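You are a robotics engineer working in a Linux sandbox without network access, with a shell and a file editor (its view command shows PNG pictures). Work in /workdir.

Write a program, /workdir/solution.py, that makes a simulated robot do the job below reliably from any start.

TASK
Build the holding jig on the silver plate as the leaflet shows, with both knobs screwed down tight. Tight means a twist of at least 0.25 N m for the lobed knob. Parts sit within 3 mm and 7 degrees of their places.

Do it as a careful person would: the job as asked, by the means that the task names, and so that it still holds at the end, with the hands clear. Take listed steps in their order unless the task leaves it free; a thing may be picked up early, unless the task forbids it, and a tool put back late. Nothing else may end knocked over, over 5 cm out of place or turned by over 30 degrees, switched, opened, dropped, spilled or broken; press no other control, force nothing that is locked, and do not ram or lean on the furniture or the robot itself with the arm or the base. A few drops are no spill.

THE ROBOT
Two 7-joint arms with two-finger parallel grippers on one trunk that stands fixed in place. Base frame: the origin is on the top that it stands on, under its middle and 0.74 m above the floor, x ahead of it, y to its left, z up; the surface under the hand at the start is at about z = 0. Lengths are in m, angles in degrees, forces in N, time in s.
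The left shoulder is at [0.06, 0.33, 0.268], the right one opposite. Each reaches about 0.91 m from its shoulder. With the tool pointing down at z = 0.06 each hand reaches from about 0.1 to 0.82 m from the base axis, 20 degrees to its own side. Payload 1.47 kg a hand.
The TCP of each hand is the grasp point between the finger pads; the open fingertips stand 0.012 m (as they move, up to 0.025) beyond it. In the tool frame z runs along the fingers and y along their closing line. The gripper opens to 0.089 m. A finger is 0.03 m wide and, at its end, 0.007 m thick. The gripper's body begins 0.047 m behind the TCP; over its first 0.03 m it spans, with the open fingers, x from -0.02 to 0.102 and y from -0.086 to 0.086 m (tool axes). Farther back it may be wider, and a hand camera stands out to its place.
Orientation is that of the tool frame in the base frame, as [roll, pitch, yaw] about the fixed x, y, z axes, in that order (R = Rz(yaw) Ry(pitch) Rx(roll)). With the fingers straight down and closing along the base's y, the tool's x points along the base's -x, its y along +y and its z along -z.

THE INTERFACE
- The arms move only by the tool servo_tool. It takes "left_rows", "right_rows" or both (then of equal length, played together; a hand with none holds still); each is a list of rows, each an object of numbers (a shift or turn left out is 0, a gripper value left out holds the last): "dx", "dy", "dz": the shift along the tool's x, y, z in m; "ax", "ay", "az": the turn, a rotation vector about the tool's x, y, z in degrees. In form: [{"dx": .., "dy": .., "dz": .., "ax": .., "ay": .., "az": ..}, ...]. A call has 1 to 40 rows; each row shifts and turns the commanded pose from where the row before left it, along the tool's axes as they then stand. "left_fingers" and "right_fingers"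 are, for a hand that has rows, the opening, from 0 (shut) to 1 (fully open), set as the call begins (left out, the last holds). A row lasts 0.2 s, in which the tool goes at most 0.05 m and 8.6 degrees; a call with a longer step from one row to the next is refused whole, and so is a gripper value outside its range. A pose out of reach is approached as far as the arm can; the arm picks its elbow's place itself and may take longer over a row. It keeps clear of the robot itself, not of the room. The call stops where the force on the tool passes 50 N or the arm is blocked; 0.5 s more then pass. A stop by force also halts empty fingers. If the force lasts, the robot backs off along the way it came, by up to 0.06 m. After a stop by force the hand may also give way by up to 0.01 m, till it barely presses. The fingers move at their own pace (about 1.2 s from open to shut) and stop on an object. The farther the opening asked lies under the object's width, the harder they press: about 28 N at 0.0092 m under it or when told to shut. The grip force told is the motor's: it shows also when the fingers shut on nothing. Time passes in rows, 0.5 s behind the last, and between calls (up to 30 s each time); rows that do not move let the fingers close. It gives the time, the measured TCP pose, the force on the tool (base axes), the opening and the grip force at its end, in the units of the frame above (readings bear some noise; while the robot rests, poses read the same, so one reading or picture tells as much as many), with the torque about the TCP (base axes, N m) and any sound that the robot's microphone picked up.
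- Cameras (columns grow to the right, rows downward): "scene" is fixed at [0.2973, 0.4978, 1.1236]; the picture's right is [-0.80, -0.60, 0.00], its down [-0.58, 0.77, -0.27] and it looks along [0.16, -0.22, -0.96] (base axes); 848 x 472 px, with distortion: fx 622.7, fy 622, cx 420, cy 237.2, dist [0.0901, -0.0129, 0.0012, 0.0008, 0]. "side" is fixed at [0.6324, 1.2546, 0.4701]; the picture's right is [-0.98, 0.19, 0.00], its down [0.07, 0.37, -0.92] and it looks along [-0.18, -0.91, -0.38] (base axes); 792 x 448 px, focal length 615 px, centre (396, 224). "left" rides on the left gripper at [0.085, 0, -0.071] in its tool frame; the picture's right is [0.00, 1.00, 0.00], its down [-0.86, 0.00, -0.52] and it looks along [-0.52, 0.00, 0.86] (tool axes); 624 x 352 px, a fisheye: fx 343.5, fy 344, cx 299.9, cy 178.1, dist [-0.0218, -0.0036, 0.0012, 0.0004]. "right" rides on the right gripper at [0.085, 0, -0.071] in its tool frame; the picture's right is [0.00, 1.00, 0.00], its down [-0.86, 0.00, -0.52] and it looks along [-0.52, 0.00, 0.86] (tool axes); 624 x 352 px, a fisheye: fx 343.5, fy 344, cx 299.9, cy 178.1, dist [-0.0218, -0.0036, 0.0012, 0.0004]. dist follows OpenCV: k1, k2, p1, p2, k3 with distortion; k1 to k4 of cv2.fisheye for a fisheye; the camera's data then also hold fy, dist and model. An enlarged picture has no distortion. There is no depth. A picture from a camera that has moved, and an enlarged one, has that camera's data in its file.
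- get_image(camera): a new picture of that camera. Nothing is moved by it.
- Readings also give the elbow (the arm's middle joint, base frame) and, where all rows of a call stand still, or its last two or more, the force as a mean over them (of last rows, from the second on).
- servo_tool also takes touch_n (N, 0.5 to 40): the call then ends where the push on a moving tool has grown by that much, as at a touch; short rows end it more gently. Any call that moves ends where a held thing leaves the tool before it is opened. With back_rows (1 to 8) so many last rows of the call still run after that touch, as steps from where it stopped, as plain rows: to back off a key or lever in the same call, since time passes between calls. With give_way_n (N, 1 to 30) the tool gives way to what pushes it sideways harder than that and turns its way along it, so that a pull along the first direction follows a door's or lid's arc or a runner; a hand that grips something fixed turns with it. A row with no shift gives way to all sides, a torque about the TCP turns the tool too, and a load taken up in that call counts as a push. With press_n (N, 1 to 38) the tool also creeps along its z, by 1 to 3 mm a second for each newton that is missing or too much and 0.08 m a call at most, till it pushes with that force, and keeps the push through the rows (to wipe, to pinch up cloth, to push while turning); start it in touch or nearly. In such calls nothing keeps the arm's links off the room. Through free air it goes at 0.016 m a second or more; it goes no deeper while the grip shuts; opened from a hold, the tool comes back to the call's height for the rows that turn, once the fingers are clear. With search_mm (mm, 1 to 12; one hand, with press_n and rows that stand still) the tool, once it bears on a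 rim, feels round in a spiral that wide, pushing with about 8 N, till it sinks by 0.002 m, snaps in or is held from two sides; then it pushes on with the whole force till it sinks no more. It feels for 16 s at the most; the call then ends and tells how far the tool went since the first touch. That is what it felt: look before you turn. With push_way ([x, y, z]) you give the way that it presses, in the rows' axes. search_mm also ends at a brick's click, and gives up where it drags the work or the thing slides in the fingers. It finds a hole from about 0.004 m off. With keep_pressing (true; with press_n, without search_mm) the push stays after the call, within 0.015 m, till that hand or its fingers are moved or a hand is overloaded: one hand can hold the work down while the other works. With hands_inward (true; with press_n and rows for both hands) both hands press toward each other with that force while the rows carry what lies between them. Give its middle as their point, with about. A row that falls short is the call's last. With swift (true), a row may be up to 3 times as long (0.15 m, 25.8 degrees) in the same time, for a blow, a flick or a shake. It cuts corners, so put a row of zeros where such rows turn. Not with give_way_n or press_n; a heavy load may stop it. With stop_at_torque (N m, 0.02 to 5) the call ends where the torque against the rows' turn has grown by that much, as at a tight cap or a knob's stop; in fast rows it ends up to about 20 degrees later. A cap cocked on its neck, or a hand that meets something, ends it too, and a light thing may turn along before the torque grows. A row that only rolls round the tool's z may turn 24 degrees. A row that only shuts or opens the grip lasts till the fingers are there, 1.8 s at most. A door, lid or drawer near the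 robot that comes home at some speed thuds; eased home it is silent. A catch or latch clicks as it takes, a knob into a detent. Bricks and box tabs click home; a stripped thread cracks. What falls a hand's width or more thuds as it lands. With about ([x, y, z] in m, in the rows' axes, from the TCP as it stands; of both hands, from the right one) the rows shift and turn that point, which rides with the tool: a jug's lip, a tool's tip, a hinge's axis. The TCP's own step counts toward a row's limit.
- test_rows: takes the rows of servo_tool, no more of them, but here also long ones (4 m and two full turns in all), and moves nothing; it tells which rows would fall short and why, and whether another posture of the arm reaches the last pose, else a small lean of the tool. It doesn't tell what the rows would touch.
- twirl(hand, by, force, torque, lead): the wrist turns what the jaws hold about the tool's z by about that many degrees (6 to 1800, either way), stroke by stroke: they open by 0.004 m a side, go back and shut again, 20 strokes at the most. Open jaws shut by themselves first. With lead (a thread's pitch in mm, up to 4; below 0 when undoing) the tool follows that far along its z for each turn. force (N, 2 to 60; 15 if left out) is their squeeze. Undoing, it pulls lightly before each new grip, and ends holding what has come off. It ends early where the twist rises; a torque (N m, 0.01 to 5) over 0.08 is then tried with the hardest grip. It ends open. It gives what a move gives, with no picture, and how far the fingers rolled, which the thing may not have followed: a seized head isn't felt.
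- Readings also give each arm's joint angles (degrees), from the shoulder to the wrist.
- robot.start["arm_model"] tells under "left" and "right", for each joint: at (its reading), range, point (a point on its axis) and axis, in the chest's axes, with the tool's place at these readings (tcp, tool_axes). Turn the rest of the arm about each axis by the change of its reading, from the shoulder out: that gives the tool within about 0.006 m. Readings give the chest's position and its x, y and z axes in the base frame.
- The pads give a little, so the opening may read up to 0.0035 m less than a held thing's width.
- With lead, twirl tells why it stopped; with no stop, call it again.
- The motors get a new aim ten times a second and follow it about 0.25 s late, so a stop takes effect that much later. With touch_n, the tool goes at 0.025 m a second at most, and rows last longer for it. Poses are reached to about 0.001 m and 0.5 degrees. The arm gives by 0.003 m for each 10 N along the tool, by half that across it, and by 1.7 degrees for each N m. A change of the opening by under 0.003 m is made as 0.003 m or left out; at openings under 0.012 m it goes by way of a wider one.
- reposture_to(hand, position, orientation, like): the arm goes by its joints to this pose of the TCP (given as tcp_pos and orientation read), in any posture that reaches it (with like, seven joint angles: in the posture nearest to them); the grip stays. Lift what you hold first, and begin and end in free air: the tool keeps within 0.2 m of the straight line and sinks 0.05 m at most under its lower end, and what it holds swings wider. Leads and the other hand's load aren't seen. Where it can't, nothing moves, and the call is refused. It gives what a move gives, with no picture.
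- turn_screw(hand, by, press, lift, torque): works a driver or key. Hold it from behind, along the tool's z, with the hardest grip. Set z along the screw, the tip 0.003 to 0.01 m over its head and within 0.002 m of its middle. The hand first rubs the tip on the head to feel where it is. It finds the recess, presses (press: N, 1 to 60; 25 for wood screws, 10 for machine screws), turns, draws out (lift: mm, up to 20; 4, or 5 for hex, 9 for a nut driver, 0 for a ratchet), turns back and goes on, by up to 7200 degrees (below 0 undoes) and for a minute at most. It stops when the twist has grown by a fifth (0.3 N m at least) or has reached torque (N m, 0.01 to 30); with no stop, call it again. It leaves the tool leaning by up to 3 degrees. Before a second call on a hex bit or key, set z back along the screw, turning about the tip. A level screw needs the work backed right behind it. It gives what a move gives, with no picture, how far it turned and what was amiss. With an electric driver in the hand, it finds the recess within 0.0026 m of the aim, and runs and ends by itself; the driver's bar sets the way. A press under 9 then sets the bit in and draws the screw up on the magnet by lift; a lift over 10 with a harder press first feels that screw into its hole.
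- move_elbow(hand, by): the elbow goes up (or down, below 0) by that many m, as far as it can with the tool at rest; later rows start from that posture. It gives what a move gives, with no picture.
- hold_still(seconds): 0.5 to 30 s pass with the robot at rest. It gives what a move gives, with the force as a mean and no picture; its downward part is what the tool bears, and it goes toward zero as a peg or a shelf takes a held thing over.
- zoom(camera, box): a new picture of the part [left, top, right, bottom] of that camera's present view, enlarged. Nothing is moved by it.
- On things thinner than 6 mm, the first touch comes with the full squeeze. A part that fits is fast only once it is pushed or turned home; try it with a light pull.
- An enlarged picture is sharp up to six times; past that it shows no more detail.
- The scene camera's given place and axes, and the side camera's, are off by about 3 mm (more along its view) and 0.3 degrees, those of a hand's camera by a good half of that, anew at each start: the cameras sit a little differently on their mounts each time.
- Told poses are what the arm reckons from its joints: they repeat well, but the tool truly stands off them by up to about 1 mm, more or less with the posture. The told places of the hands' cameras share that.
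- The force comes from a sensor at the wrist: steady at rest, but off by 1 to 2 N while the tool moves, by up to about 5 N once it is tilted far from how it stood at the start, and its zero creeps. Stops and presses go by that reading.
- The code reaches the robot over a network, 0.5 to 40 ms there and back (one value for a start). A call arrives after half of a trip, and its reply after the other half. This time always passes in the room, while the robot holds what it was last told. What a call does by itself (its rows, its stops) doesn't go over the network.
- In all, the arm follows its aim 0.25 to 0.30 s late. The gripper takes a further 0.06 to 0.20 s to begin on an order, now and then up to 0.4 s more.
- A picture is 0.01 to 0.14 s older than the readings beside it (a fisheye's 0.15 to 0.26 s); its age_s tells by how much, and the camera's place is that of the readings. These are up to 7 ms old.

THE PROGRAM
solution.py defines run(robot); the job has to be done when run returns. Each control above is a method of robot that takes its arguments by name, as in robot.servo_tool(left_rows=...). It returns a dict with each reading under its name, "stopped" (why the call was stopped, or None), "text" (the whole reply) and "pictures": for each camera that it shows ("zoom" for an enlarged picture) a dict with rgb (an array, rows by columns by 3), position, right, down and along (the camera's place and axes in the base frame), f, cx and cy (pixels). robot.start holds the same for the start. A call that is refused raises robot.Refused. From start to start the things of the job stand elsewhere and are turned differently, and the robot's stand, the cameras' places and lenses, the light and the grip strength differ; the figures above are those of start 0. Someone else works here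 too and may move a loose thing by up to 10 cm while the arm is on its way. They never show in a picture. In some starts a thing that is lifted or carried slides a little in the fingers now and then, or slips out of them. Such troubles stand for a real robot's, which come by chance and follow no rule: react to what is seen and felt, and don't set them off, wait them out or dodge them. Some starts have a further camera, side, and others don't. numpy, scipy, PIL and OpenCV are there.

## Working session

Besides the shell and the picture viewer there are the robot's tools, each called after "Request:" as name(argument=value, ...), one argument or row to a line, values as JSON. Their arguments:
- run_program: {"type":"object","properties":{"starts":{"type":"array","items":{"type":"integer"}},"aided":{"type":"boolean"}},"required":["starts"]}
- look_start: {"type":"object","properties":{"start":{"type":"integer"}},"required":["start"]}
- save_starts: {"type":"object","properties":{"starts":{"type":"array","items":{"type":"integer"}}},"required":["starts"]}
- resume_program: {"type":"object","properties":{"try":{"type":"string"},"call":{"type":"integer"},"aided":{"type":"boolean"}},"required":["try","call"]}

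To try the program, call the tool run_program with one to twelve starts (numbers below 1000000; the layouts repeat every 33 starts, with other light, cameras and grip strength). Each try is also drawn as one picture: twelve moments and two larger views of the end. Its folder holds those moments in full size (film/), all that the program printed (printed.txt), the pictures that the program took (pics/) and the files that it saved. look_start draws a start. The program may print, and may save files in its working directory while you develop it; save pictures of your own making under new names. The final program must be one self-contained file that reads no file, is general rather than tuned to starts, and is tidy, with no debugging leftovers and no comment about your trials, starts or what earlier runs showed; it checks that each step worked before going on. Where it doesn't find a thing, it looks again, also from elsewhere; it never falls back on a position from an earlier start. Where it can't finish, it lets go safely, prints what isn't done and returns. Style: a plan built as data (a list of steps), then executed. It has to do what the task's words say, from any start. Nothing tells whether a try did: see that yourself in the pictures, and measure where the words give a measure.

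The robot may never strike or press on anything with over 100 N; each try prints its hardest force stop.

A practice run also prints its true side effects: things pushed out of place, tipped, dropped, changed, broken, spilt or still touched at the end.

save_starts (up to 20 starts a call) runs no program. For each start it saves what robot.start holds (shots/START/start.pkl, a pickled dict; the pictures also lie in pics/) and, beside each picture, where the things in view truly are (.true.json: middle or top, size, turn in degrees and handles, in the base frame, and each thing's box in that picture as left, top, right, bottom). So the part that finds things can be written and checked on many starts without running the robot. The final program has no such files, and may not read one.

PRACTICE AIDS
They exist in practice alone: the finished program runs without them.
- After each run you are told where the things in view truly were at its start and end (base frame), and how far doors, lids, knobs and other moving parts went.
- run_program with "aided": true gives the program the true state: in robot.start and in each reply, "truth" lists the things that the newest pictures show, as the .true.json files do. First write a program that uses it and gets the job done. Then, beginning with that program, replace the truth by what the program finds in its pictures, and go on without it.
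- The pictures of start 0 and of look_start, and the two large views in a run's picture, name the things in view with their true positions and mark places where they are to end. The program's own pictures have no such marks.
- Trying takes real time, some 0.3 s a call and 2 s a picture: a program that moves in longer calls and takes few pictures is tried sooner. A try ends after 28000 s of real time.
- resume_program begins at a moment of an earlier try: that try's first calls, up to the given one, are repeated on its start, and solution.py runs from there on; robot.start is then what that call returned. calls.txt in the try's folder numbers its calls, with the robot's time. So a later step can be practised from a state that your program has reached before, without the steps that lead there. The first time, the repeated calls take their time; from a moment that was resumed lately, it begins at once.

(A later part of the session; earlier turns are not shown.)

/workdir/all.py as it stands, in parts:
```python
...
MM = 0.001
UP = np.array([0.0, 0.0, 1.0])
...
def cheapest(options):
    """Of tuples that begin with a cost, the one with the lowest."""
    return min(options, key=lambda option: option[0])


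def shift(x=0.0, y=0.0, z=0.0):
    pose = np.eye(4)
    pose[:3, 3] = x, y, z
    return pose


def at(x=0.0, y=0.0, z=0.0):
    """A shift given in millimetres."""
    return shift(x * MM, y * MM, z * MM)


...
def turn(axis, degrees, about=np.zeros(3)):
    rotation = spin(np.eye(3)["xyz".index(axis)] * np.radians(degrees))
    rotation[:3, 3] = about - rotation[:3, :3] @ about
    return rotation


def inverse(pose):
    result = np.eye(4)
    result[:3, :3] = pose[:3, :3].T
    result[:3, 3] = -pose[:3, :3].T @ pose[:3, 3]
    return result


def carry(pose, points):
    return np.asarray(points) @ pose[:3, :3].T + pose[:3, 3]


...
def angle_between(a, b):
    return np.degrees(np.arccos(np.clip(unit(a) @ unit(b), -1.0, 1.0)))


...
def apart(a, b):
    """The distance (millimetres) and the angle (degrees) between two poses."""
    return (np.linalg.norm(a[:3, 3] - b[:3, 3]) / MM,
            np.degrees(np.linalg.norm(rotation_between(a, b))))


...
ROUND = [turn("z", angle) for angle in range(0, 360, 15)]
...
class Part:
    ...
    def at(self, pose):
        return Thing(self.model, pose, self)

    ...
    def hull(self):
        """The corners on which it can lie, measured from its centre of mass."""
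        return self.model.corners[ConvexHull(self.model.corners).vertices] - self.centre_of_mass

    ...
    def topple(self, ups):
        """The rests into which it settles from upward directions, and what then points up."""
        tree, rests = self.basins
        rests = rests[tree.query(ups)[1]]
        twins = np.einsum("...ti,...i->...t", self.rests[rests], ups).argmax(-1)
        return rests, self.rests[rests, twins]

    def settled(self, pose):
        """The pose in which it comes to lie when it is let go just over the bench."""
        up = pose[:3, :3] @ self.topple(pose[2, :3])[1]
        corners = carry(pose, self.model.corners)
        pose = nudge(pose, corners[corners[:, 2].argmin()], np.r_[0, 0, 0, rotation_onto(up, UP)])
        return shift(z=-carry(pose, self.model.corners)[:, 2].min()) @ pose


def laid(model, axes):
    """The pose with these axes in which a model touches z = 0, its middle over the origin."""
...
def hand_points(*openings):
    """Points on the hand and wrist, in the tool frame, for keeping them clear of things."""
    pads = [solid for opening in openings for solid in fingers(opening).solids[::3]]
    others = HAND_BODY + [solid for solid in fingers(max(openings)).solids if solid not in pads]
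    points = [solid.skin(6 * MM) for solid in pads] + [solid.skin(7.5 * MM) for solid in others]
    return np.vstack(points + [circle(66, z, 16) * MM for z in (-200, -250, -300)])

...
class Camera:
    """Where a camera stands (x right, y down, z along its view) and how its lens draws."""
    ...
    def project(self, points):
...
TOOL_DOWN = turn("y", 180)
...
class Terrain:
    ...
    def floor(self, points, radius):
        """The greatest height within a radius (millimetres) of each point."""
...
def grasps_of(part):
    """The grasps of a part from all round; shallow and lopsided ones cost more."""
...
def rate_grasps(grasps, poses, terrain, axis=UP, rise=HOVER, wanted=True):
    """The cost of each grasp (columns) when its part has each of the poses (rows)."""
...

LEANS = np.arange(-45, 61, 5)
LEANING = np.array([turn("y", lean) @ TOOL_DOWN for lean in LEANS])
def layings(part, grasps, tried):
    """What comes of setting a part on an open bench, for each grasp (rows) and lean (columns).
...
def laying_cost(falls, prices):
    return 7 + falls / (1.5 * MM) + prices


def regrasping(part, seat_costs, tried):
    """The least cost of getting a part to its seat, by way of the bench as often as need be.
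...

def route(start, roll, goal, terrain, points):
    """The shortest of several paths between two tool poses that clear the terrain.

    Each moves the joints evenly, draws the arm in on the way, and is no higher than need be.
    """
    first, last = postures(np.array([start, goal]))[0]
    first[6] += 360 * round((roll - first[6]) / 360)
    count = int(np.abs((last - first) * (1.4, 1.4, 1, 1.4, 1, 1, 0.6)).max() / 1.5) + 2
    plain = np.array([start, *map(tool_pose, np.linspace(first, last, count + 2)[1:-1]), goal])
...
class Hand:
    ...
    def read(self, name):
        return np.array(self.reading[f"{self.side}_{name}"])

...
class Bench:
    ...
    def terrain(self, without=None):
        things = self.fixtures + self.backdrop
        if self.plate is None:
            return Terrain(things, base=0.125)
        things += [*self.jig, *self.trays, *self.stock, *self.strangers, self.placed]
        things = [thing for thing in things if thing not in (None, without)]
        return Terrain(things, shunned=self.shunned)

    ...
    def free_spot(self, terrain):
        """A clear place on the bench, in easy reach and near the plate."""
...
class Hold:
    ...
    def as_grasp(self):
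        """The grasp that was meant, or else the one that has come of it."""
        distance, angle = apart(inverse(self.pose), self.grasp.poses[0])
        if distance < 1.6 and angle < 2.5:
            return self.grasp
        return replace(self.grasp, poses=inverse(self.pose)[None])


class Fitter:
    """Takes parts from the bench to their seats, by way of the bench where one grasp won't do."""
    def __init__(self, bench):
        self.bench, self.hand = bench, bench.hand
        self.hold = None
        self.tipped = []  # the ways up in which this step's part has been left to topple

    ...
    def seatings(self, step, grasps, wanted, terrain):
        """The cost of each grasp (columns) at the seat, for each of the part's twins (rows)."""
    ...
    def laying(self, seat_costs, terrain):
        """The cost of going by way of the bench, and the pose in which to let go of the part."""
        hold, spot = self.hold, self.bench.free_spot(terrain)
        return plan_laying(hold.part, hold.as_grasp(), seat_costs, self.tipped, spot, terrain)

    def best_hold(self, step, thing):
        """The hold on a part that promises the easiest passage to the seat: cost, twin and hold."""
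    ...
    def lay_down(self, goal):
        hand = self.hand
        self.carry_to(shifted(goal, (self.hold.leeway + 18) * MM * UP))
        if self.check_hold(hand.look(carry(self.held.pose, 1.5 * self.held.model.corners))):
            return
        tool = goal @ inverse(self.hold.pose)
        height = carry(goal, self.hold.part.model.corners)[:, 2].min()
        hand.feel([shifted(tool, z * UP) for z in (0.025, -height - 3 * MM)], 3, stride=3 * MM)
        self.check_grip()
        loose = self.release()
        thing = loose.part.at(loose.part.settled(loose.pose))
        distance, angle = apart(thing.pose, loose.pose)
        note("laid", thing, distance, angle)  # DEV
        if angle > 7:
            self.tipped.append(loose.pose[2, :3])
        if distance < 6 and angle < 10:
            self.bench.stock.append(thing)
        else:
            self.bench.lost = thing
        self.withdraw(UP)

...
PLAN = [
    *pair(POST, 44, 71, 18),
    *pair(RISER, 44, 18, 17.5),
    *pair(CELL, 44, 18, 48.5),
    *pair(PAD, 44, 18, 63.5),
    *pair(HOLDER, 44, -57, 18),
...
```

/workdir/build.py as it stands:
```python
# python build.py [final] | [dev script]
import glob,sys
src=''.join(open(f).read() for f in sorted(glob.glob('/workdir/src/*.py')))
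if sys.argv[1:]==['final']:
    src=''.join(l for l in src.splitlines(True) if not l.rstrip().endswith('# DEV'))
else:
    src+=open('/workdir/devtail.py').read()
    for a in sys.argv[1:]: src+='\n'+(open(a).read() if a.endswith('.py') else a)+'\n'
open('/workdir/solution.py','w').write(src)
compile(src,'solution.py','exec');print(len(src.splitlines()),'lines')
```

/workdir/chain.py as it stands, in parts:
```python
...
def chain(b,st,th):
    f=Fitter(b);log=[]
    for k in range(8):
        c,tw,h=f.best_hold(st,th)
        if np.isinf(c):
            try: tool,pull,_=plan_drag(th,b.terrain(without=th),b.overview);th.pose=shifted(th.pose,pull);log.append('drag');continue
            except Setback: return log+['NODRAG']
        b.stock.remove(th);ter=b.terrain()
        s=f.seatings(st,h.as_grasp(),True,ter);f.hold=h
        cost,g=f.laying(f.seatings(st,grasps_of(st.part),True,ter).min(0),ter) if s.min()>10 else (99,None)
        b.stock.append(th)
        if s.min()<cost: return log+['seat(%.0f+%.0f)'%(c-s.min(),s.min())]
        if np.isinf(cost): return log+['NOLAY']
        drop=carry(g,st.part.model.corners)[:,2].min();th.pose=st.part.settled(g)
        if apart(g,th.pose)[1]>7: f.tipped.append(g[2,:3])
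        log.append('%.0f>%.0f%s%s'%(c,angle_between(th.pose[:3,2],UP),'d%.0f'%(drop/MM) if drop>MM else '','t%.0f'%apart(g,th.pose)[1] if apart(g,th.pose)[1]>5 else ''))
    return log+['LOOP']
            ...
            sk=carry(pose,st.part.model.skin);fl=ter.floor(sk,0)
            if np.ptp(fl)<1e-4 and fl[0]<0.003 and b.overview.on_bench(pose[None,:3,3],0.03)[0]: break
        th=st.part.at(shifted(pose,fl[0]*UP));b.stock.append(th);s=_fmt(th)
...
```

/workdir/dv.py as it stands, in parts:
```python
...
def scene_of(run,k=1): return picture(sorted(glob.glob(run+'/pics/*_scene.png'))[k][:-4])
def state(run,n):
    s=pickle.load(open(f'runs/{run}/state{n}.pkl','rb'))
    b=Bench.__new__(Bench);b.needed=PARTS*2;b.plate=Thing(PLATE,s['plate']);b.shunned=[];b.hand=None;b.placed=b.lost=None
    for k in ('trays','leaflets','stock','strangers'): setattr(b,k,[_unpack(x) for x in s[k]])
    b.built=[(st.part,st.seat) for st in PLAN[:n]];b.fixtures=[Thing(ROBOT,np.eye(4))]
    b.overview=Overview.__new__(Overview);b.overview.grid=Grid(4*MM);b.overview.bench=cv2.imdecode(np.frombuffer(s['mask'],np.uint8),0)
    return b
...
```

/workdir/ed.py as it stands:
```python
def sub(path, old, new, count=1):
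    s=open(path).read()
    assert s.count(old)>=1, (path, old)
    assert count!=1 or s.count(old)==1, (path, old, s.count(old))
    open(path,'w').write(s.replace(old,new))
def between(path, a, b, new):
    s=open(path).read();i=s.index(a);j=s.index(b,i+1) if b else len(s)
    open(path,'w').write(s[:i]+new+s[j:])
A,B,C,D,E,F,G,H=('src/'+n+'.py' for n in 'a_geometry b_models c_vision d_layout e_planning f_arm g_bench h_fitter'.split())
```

```bash
cd /workdir && cat > t.py <<'E'
exec(open('dv.py').read())
_ST['quiet']=True
for n,xy,yaw in ((7,(0.4639,0.6296),37.9),(15,(0.8194,0.4712),-132.9)):
    st=PLAN[n];part=st.part;b=state('026_start56',min(n,8));b.built=[(s.part,s.seat) for s in PLAN[:n]];b.stock=[t for t in b.stock if t.part is not st.part]
    th=part.at(shift(*xy)@turn('z',yaw)@laid(part.model,turn('x',180)[:3,:3]));b.stock.append(th)
    f=Fitter(b)
    for k in range(2):
        c,tw,h=f.best_hold(st,th);b.stock.remove(th);ter=b.terrain();f.hold=h
        print(part.name,'hold',c,inverse(h.pose)[:3,3]/MM,'pitch',angle_between(h.pose[2,:3],-UP),'w',h.width,'lean',angle_between((th.pose@tw@inverse(h.pose))[:3,2],-UP))
        sc=f.seatings(st,grasps_of(part),True,ter).min(0)
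        prospects=regrasping(part,sc,[])[1];print('prospects',prospects.min(1))
        grasp=h.as_grasp();spot=b.free_spot(ter)
        rests,falls,prices=(t[0] for t in layings(part,grasp,[]))
        costs=laying_cost(falls,prices)
        for i in np.argsort(costs + (LEANS / 32) ** 2 + prospects.min(1)[rests])[:8]:
            pose = laid(part.model, (LEANING[i] @ inverse(grasp.poses[0]))[:3, :3])
            places = shift(*spot) @ np.array(ROUND[::2])
            goals = places @ shift(z=falls[i]) @ pose
            best = np.argsort(prospects[rests[i]])[:30]
            lying = (places @ part.settled(pose))[:, None] @ np.array(part.twins)
            later = rate_grasps(grasps_of(part)[best], lying.reshape(-1, 4, 4), ter)
            later = (later + prospects[rests[i], best]).reshape(len(goals), -1).min(1)
            r=rate_grasps(grasp, goals, ter)[:, 0]
            print('  lean',LEANS[i],'rest',rests[i],'tilt %.0f'%angle_between(pose[:3,2],UP),'fall %.1f'%(falls[i]/MM),'price %.1f'%prices[i],'lay',r.min().round(1),'later',later.min().round(1),'tot',(r+costs[i]+later).min().round(1))
        cost,g=f.laying(sc,ter);th.pose=part.settled(g);b.stock.append(th)
E
python t.py
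```

```text
rest pad hold 23.9648018326128 [  5.89   0.   -16.03] pitch 149.99999999980153 w 40 lean 30.000000000198483
prospects [22.87  3.75  6.75]
  lean 60 rest 2 tilt 90 fall 0.3 price 0.5 lay inf later 10.7 tot inf
  lean 55 rest 2 tilt 95 fall 0.0 price 13.3 lay 6.2 later 10.6 tot inf
  lean -30 rest 0 tilt 180 fall 0.3 price 0.0 lay 0.9 later 24.6 tot 32.6
  lean -25 rest 0 tilt 175 fall 0.0 price 1.2 lay 0.6 later 24.6 tot 33.4
  lean -35 rest 0 tilt 175 fall 0.0 price 1.3 lay 1.2 later 24.6 tot 34.0
  lean -20 rest 0 tilt 170 fall 0.0 price 2.5 lay 0.4 later 24.6 tot 34.5
  lean -15 rest 0 tilt 165 fall 0.0 price 3.7 lay 0.2 later 24.6 tot 35.5
  lean -40 rest 0 tilt 170 fall 0.0 price 2.5 lay 1.6 later 24.6 tot 35.7
rest pad hold 23.9648018326128 [  5.89   0.   -16.03] pitch 149.99999999980153 w 40 lean 30.000000000198483
prospects [22.87  3.75  6.75]
  lean 60 rest 2 tilt 90 fall 0.3 price 0.5 lay inf later 10.7 tot inf
  lean 55 rest 2 tilt 95 fall 0.0 price 13.3 lay 6.2 later 10.6 tot inf
  lean -30 rest 0 tilt 180 fall 0.3 price 0.0 lay 0.9 later 24.6 tot 32.6
  lean -25 rest 0 tilt 175 fall 0.0 price 1.2 lay 0.6 later 24.6 tot 33.4
  lean -35 rest 0 tilt 175 fall 0.0 price 1.3 lay 1.2 later 24.6 tot 34.0
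  lean -20 rest 0 tilt 170 fall 0.0 price 2.5 lay 0.4 later 24.6 tot 34.5
  lean -15 rest 0 tilt 165 fall 0.0 price 3.7 lay 0.2 later 24.6 tot 35.5
  lean -40 rest 0 tilt 170 fall 0.0 price 2.5 lay 1.6 later 24.6 tot 35.7
clamp arm hold 28.152626550580553 [ 42.48   0.   -19.09] pitch 139.9999999998634 w 18 lean 40.00000000013661
prospects [23.85 16.6  13.95  4.55  8.45  7.35  9.31  8.78]
  lean 50 rest 7 tilt 90 fall 0.0 price 0.0 lay 5.3 later 17.3 tot inf
  lean 45 rest 7 tilt 95 fall 0.0 price 1.3 lay 3.5 later 17.3 tot inf
  lean 40 rest 7 tilt 100 fall 0.0 price 14.5 lay 2.6 later 17.0 tot inf
  lean 55 rest 7 tilt 85 fall 0.0 price 13.2 lay 6.6 later 17.3 tot inf
  lean -40 rest 0 tilt 180 fall 0.0 price 0.0 lay 1.6 later 26.6 tot 35.1
  lean -35 rest 0 tilt 175 fall 0.0 price 1.3 lay 1.2 later 26.6 tot 36.0
  lean -30 rest 0 tilt 170 fall 0.0 price 2.5 lay 0.9 later 26.6 tot 36.9
  lean -25 rest 0 tilt 165 fall 0.0 price 3.8 lay 0.6 later 26.6 tot 37.9
clamp arm hold 25.37016764241278 [ 23.16   0.   -17.85] pitch 139.9999999998634 w 18 lean 40.00000000013658
prospects [23.85 16.6  13.95  4.55  8.45  7.35  9.31  8.78]
  lean 50 rest 7 tilt 90 fall 0.0 price 0.0 lay 5.8 later 17.3 tot inf
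  lean 45 rest 7 tilt 95 fall 0.0 price 1.3 lay 3.6 later 17.3 tot inf
  lean 40 rest 7 tilt 100 fall 0.0 price 14.5 lay 2.8 later 17.0 tot inf
  lean 55 rest 7 tilt 85 fall 0.0 price 13.2 lay inf later 17.3 tot inf
  lean -40 rest 0 tilt 180 fall 0.1 price 0.0 lay 1.6 later 26.6 tot 35.2
  lean -35 rest 0 tilt 175 fall 0.0 price 1.3 lay 1.2 later 26.6 tot 36.0
  lean -30 rest 0 tilt 170 fall 0.0 price 2.5 lay 0.9 later 26.6 tot 36.9
  lean -25 rest 0 tilt 165 fall 0.0 price 3.8 lay 0.6 later 26.6 tot 37.9
```

```bash
cd /workdir && grep -h -o "choose [a-z ]*\[[^]]*\]" runs/0[12]*_start*/log.txt | python -c "
import sys,re,collections
c=collections.Counter()
for l in sys.stdin:
    m=re.match(r'choose (.*)\[(\S+) (\S+) (\S+) y\S+ t([\d.]+)\]',l)
    c[(m.group(1),int(round(float(m.group(5))/10)*10))]+=1
import itertools
for n,g in itertools.groupby(sorted(c.items()),key=lambda kv:kv[0][0]): print(n,[(k[1],v) for k,v in g])
"; echo; grep -h "left the tool\|left the fingers" runs/0[12]*_start*/printed.txt | sed 's/^left //;s/^right //;s/:.*//' | sort | uniq -c; ls -d runs/0[12]*_start* | wc -l
```

```text
brass washer [(0, 120), (180, 2)]
clamp arm [(0, 119), (10, 5), (50, 2), (90, 6)]
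clamp tower [(0, 118), (90, 1)]
load cell [(0, 124), (40, 2), (90, 5), (150, 3), (180, 1)]
lobed knob [(0, 177), (40, 1), (50, 1)]
probe holder [(0, 39), (30, 96), (50, 6), (60, 5), (70, 3), (90, 3), (100, 6), (110, 198)]
rest pad [(0, 125)]
riser block [(0, 136), (30, 6), (90, 12)]
stop post [(0, 145), (90, 3)]
touch probe [(0, 117), (90, 1)]

      1 <run_path>.Setback
      1 Stopped
      1 clamp tower
      1 load cell
      1 lobed knob
      9 probe holder
      2 riser block
      2 stop post
      2 touch probe
95
```

```bash
cd /workdir && cat > e1.py <<'E'
from ed import *
between(E,"LEANS = np.arange","def route(",'''LEANS = np.arange(-45, 56, 5)
LEANING = np.array([turn("y", lean) @ TOOL_DOWN for lean in LEANS])
LEAN_COSTS = (LEANS / 32) ** 2 + np.maximum(LEANS - 40, 0) / 4
DETOUR = 14  # the cost of picking a part up only to lay it down at another heading


def layings(part, grasps, tried):
    """What comes of setting a part on an open bench, for each grasp (rows) and lean (columns).

    Gives the rest into which it settles, how far it falls, whether it stays as it is, and the
    cost.  That is high on the brink between two rests, and for ways up that have been tried.
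    """
    ups = (grasps.poses[:, :3, :3] @ LEANING[:, 2, :3].T).transpose(0, 2, 1)
    rests, settled = part.topple(ups)
    topples = np.degrees(np.arccos(np.clip(np.sum(ups * settled, axis=-1), -1, 1)))
    room = np.einsum("gli,gi->gl", ups, grasps.poses[:, :3, 3] - part.centre_of_mass)
    room -= np.column_stack([(ups[:, i] @ part.hull.T).min(1) for i in range(len(LEANS))])
    for width, opening in set(zip(grasps.widths, grasps.openings)):
        lowest = (hand_points(int(width), int(opening)) @ LEANING[:, 2, :3].T).min(0)
        room[(grasps.widths == width) & (grasps.openings == opening)] += lowest
    falls = np.maximum(2.5 * MM - room, 0)
    costs = 7 + topples / 4 + falls / (1.5 * MM)
    costs += 12 * (maximum_filter1d(rests, 3) > minimum_filter1d(rests, 3))
    for up in tried:
        costs += 6 * (rests == part.topple(up)[0]) + 4 * (ups @ up > np.cos(np.radians(4)))
    return rests, falls, (topples < 6) & (falls == 0), costs


def regrasping(part, seat_costs, tried):
    """The least cost of getting a part to its seat, by way of the bench as often as need be.

    Gives that cost once it is held with each grasp, and for taking it from each rest with each.
    """
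    grasps = grasps_of(part)
    rests, _, stays, costs = layings(part, grasps, tried)
    picks = np.where(stays, LEAN_COSTS + grasps.costs[:, None], 100)
    picks = np.array([np.where(rests == i, picks, 100).min(1) for i in range(len(part.rests))])
    onward = np.minimum(seat_costs, np.full(len(rests), 100))
    for _ in range(4):
        onward = np.minimum(onward, (costs + LEAN_COSTS + (picks + onward).min(1)[rests]).min(1))
    return onward, picks + onward


def plan_laying(part, grasp, seat_costs, tried, spot, terrain):
    """The best pose in which to let go of a part at a free spot, and what all will then cost."""
    prospects, options = regrasping(part, seat_costs, tried)[1], []
    rests, falls, _, costs = (table[0] for table in layings(part, grasp, tried))
    for i in np.argsort(costs + LEAN_COSTS + prospects.min(1)[rests])[:10]:
        pose = laid(part.model, (LEANING[i] @ inverse(grasp.poses[0]))[:3, :3])
        places = shift(*spot) @ np.array(ROUND[::2])
        goals = places @ shift(z=falls[i]) @ pose
        best = np.argsort(prospects[rests[i]])[:30]
        lying = (places @ part.settled(pose))[:, None] @ np.array(part.twins)
        later = rate_grasps(grasps_of(part)[best], lying.reshape(-1, 4, 4), terrain)
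        later = (later + prospects[rests[i], best]).reshape(len(goals), -1).min(1)
        later = np.minimum(later, prospects[rests[i]].min() + DETOUR)
        totals = rate_grasps(grasp, goals, terrain)[:, 0] + costs[i] + later
        options.append((totals.min(), goals[totals.argmin()]))
    return cheapest(options)


''')
sub(H,"        self.tipped = []  # the ways up in which this step's part has been left to topple","        self.tried = []  # the ways up in which this step's part has been laid down")
sub(H,"self.tipped","self.tried",0) if 0 else None
s=open(H).read().replace("self.tipped","self.tried").replace('''        if angle > 7:
            self.tried.append(loose.pose[2, :3])
''','''        self.tried.append(loose.pose[2, :3])
''');open(H,'w').write(s)
sub('chain.py',"        if apart(g,th.pose)[1]>7: f.tipped.append(g[2,:3])\n","        f.tried.append(g[2,:3])\n")
sub('chain.py',"if np.ptp(fl)<1e-4 and fl[0]<0.003 and","if np.ptp(fl)<1e-4 and fl[0]<0.003 and (ter.floor(sk,20)<0.003).all() and")
E
python e1.py && python build.py && python lint.py | tail -1
(time python chain.py 1 026_start56 8,9,8,9,7,7,15,15) > c1.txt 2>&1 & 
(time python chain.py 2 026_start55 1,3,5,7,11,13,15,17,19) > c2.txt 2>&1; wait; cat c1.txt c2.txt | grep -v "\] seat"
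```

```text
2453 lines
0 long lines 
probe holder[825.1 429.8 16.7 y-165.2 t110.0] drag 19>31 seat(4+0)
probe holder[240.5 363.1 17.2 y126.9 t95.1] 24>31t15 seat(6+0)
probe holder[324.4 -84.8 17.2 y127.9 t95.1] 31>95 23>31t18 seat(3+0)
probe holder[359.6 464.8 21.9 y76.2 t160.0] 24>92t8 seat(7+3)
probe holder[763.8 355.7 16.7 y-68.3 t110.0] 23>31t14 seat(6+0)
probe holder[831.6 469.7 17.2 y104.8 t95.1] drag 25>31t36 seat(5+0)
probe holder[759.8 435.9 18.7 y-143.3 t92.0] 21>92 seat(7+4)
probe holder[387.0 476.2 21.9 y90.5 t160.0] 27>160 22>92t18 seat(7+4)
probe holder[826.1 452.7 16.7 y121.6 t110.0] 28>110 17>31 seat(4+0)
probe holder[802.4 347.9 17.2 y-138.0 t95.1] 37>95 seat(10+9)
probe holder[215.5 -97.5 17.2 y167.2 t95.1] 27>31t27 seat(3+0)
probe holder[815.6 369.1 18.7 y-149.4 t92.0] 22>92t23 seat(7+3)
probe holder[242.4 -108.3 21.9 y76.1 t160.0] 21>92t18 seat(7+3)
probe holder[814.2 500.0 16.7 y-7.4 t110.0] drag 21>31t14 seat(4+0)
probe holder[305.5 426.2 17.2 y-38.0 t95.1] 26>31t36 seat(5+0)
probe holder[412.2 605.8 21.9 y-12.2 t160.0] 22>92t18 seat(7+4)
rest pad[244.9 -78.1 6.5 y120.3 t180.0] 28>180 28>90t5 seat(6+5)
rest pad[837.7 435.6 19.9 y-44.2 t90.0] 20>90 seat(6+5)
rest pad[752.2 419.4 6.5 y-107.7 t180.0] 27>90 23>0t20 seat(4+0)
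rest pad[845.8 614.8 19.9 y47.0 t90.0] NODRAG
clamp arm[223.4 -114.1 9.0 y132.6 t180.0] 36>180 29>90 26>6t36 seat(4+1)
clamp arm[246.6 347.3 8.9 y-89.2 t90.0] 27>90 20>51 seat(6+2)
clamp arm[284.8 388.6 8.8 y-124.2 t51.5] 23>51 seat(6+2)
clamp arm[227.2 -63.5 8.8 y-173.2 t51.5] 17>51 seat(6+1)
clamp arm[736.3 343.1 9.0 y4.3 t180.0] 37>180 29>90 26>6t36 seat(4+1)
clamp arm[819.9 384.0 8.9 y109.9 t90.0] 28>51t9 seat(6+5)
clamp arm[441.6 541.2 8.9 y109.0 t90.0] 21>51 seat(6+2)
clamp arm[378.9 -107.9 6.5 y-136.0 t5.9] drag drag seat(4+1)
clamp arm[517.1 236.7 34.4 y-12.7 t90.0] 19>90 seat(6+5)

real	1m24.747s
user	1m26.797s
sys	0m1.359s
stop post[322.1 -105.9 7.5 y14.6 t90.0] 27>90t6 seat(13+2)
stop post[406.8 589.4 36.9 y-10.5 t180.0] 29>90t16 seat(13+2)
riser block[484.8 563.8 20.5 y40.9 t180.0] 23>90 seat(7+2)
riser block[496.7 568.2 18.0 y-59.3 t90.0] 15>34 seat(3+2)
load cell[273.2 -134.1 15.0 y-156.8 t148.3] 22>90 seat(9+2)
load cell[529.3 621.8 15.5 y-98.4 t180.0] 25>90 seat(9+2)
rest pad[327.2 -97.4 6.5 y118.6 t180.0] 27>90 seat(6+3)
touch probe[278.9 501.1 37.0 y67.2 t180.0] 26>90t16 seat(8+2)
clamp tower[819.4 471.2 15.0 y47.1 t90.0] 25>90 seat(11+2)
clamp tower[438.9 562.0 15.0 y117.5 t90.0] 36>90 27>23t24 seat(4+0)
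clamp tower[259.7 433.9 18.0 y38.8 t90.0] 23>90 seat(10+1)
clamp tower[325.5 513.3 40.9 y-45.9 t160.9] 21>90 seat(6+5)
clamp arm[369.1 -131.3 9.0 y63.1 t180.0] 40>180 29>90 seat(6+6)
clamp arm[314.8 588.0 8.9 y146.4 t90.0] 19>51 seat(6+2)
clamp arm[228.8 416.5 8.9 y-83.3 t90.0] 27>90 seat(6+6)
clamp arm[734.1 345.6 8.8 y-18.6 t51.5] 26>6t8 seat(4+1)
lobed knob[347.7 -28.8 10.9 y46.6 t180.0] 38>90t10 18>0 seat(2+0)
lobed knob[368.1 589.8 13.5 y-30.7 t52.6] 13>0 seat(2+0)
lobed knob[396.3 -77.2 13.7 y90.3 t48.4] 27>53 seat(8+0)
lobed knob[847.7 444.2 13.7 y112.9 t48.4] drag 24>0t25 seat(2+0)
lobed knob[435.6 607.0 17.1 y-64.2 t90.0] 22>53 seat(8+0)

real	0m46.882s
user	0m45.575s
sys	0m0.526s
```

```bash
cd /workdir && cat > t.py <<'E'
exec(open('dv.py').read())
tiles=[]
for s in (20,54,55,56,58,60,61,63,64):
    run=f'026_start{s}';st=pickle.load(open(f'runs/{run}/state0.pkl','rb'))
    if not st['leaflets']: print(s,'none');continue
    pose=st['leaflets'][0][1]@turn('x',60)@at(y=154)
    p=scene_of('runs/'+run,1);cam=Camera(p)
    u,v=np.meshgrid(np.linspace(-208,208,520),np.linspace(154,-154,385))
    pts=carry(pose,np.c_[u.ravel(),v.ravel(),0*u.ravel()]*MM);px=cam.project(pts).astype(np.float32).reshape(385,520,2)
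    im=cv2.remap(p['rgb'][...,::-1].copy(),px[...,0],px[...,1],cv2.INTER_CUBIC);cv2.putText(im,str(s),(5,20),0,0.7,(0,0,255),2);tiles.append(im)
while len(tiles)%3: tiles.append(tiles[0]*0)
cv2.imwrite('v/leaf.png',np.vstack([np.hstack(tiles[i:i+3]) for i in range(0,len(tiles),3)]))
E
python t.py
```

```text
(no output)
```

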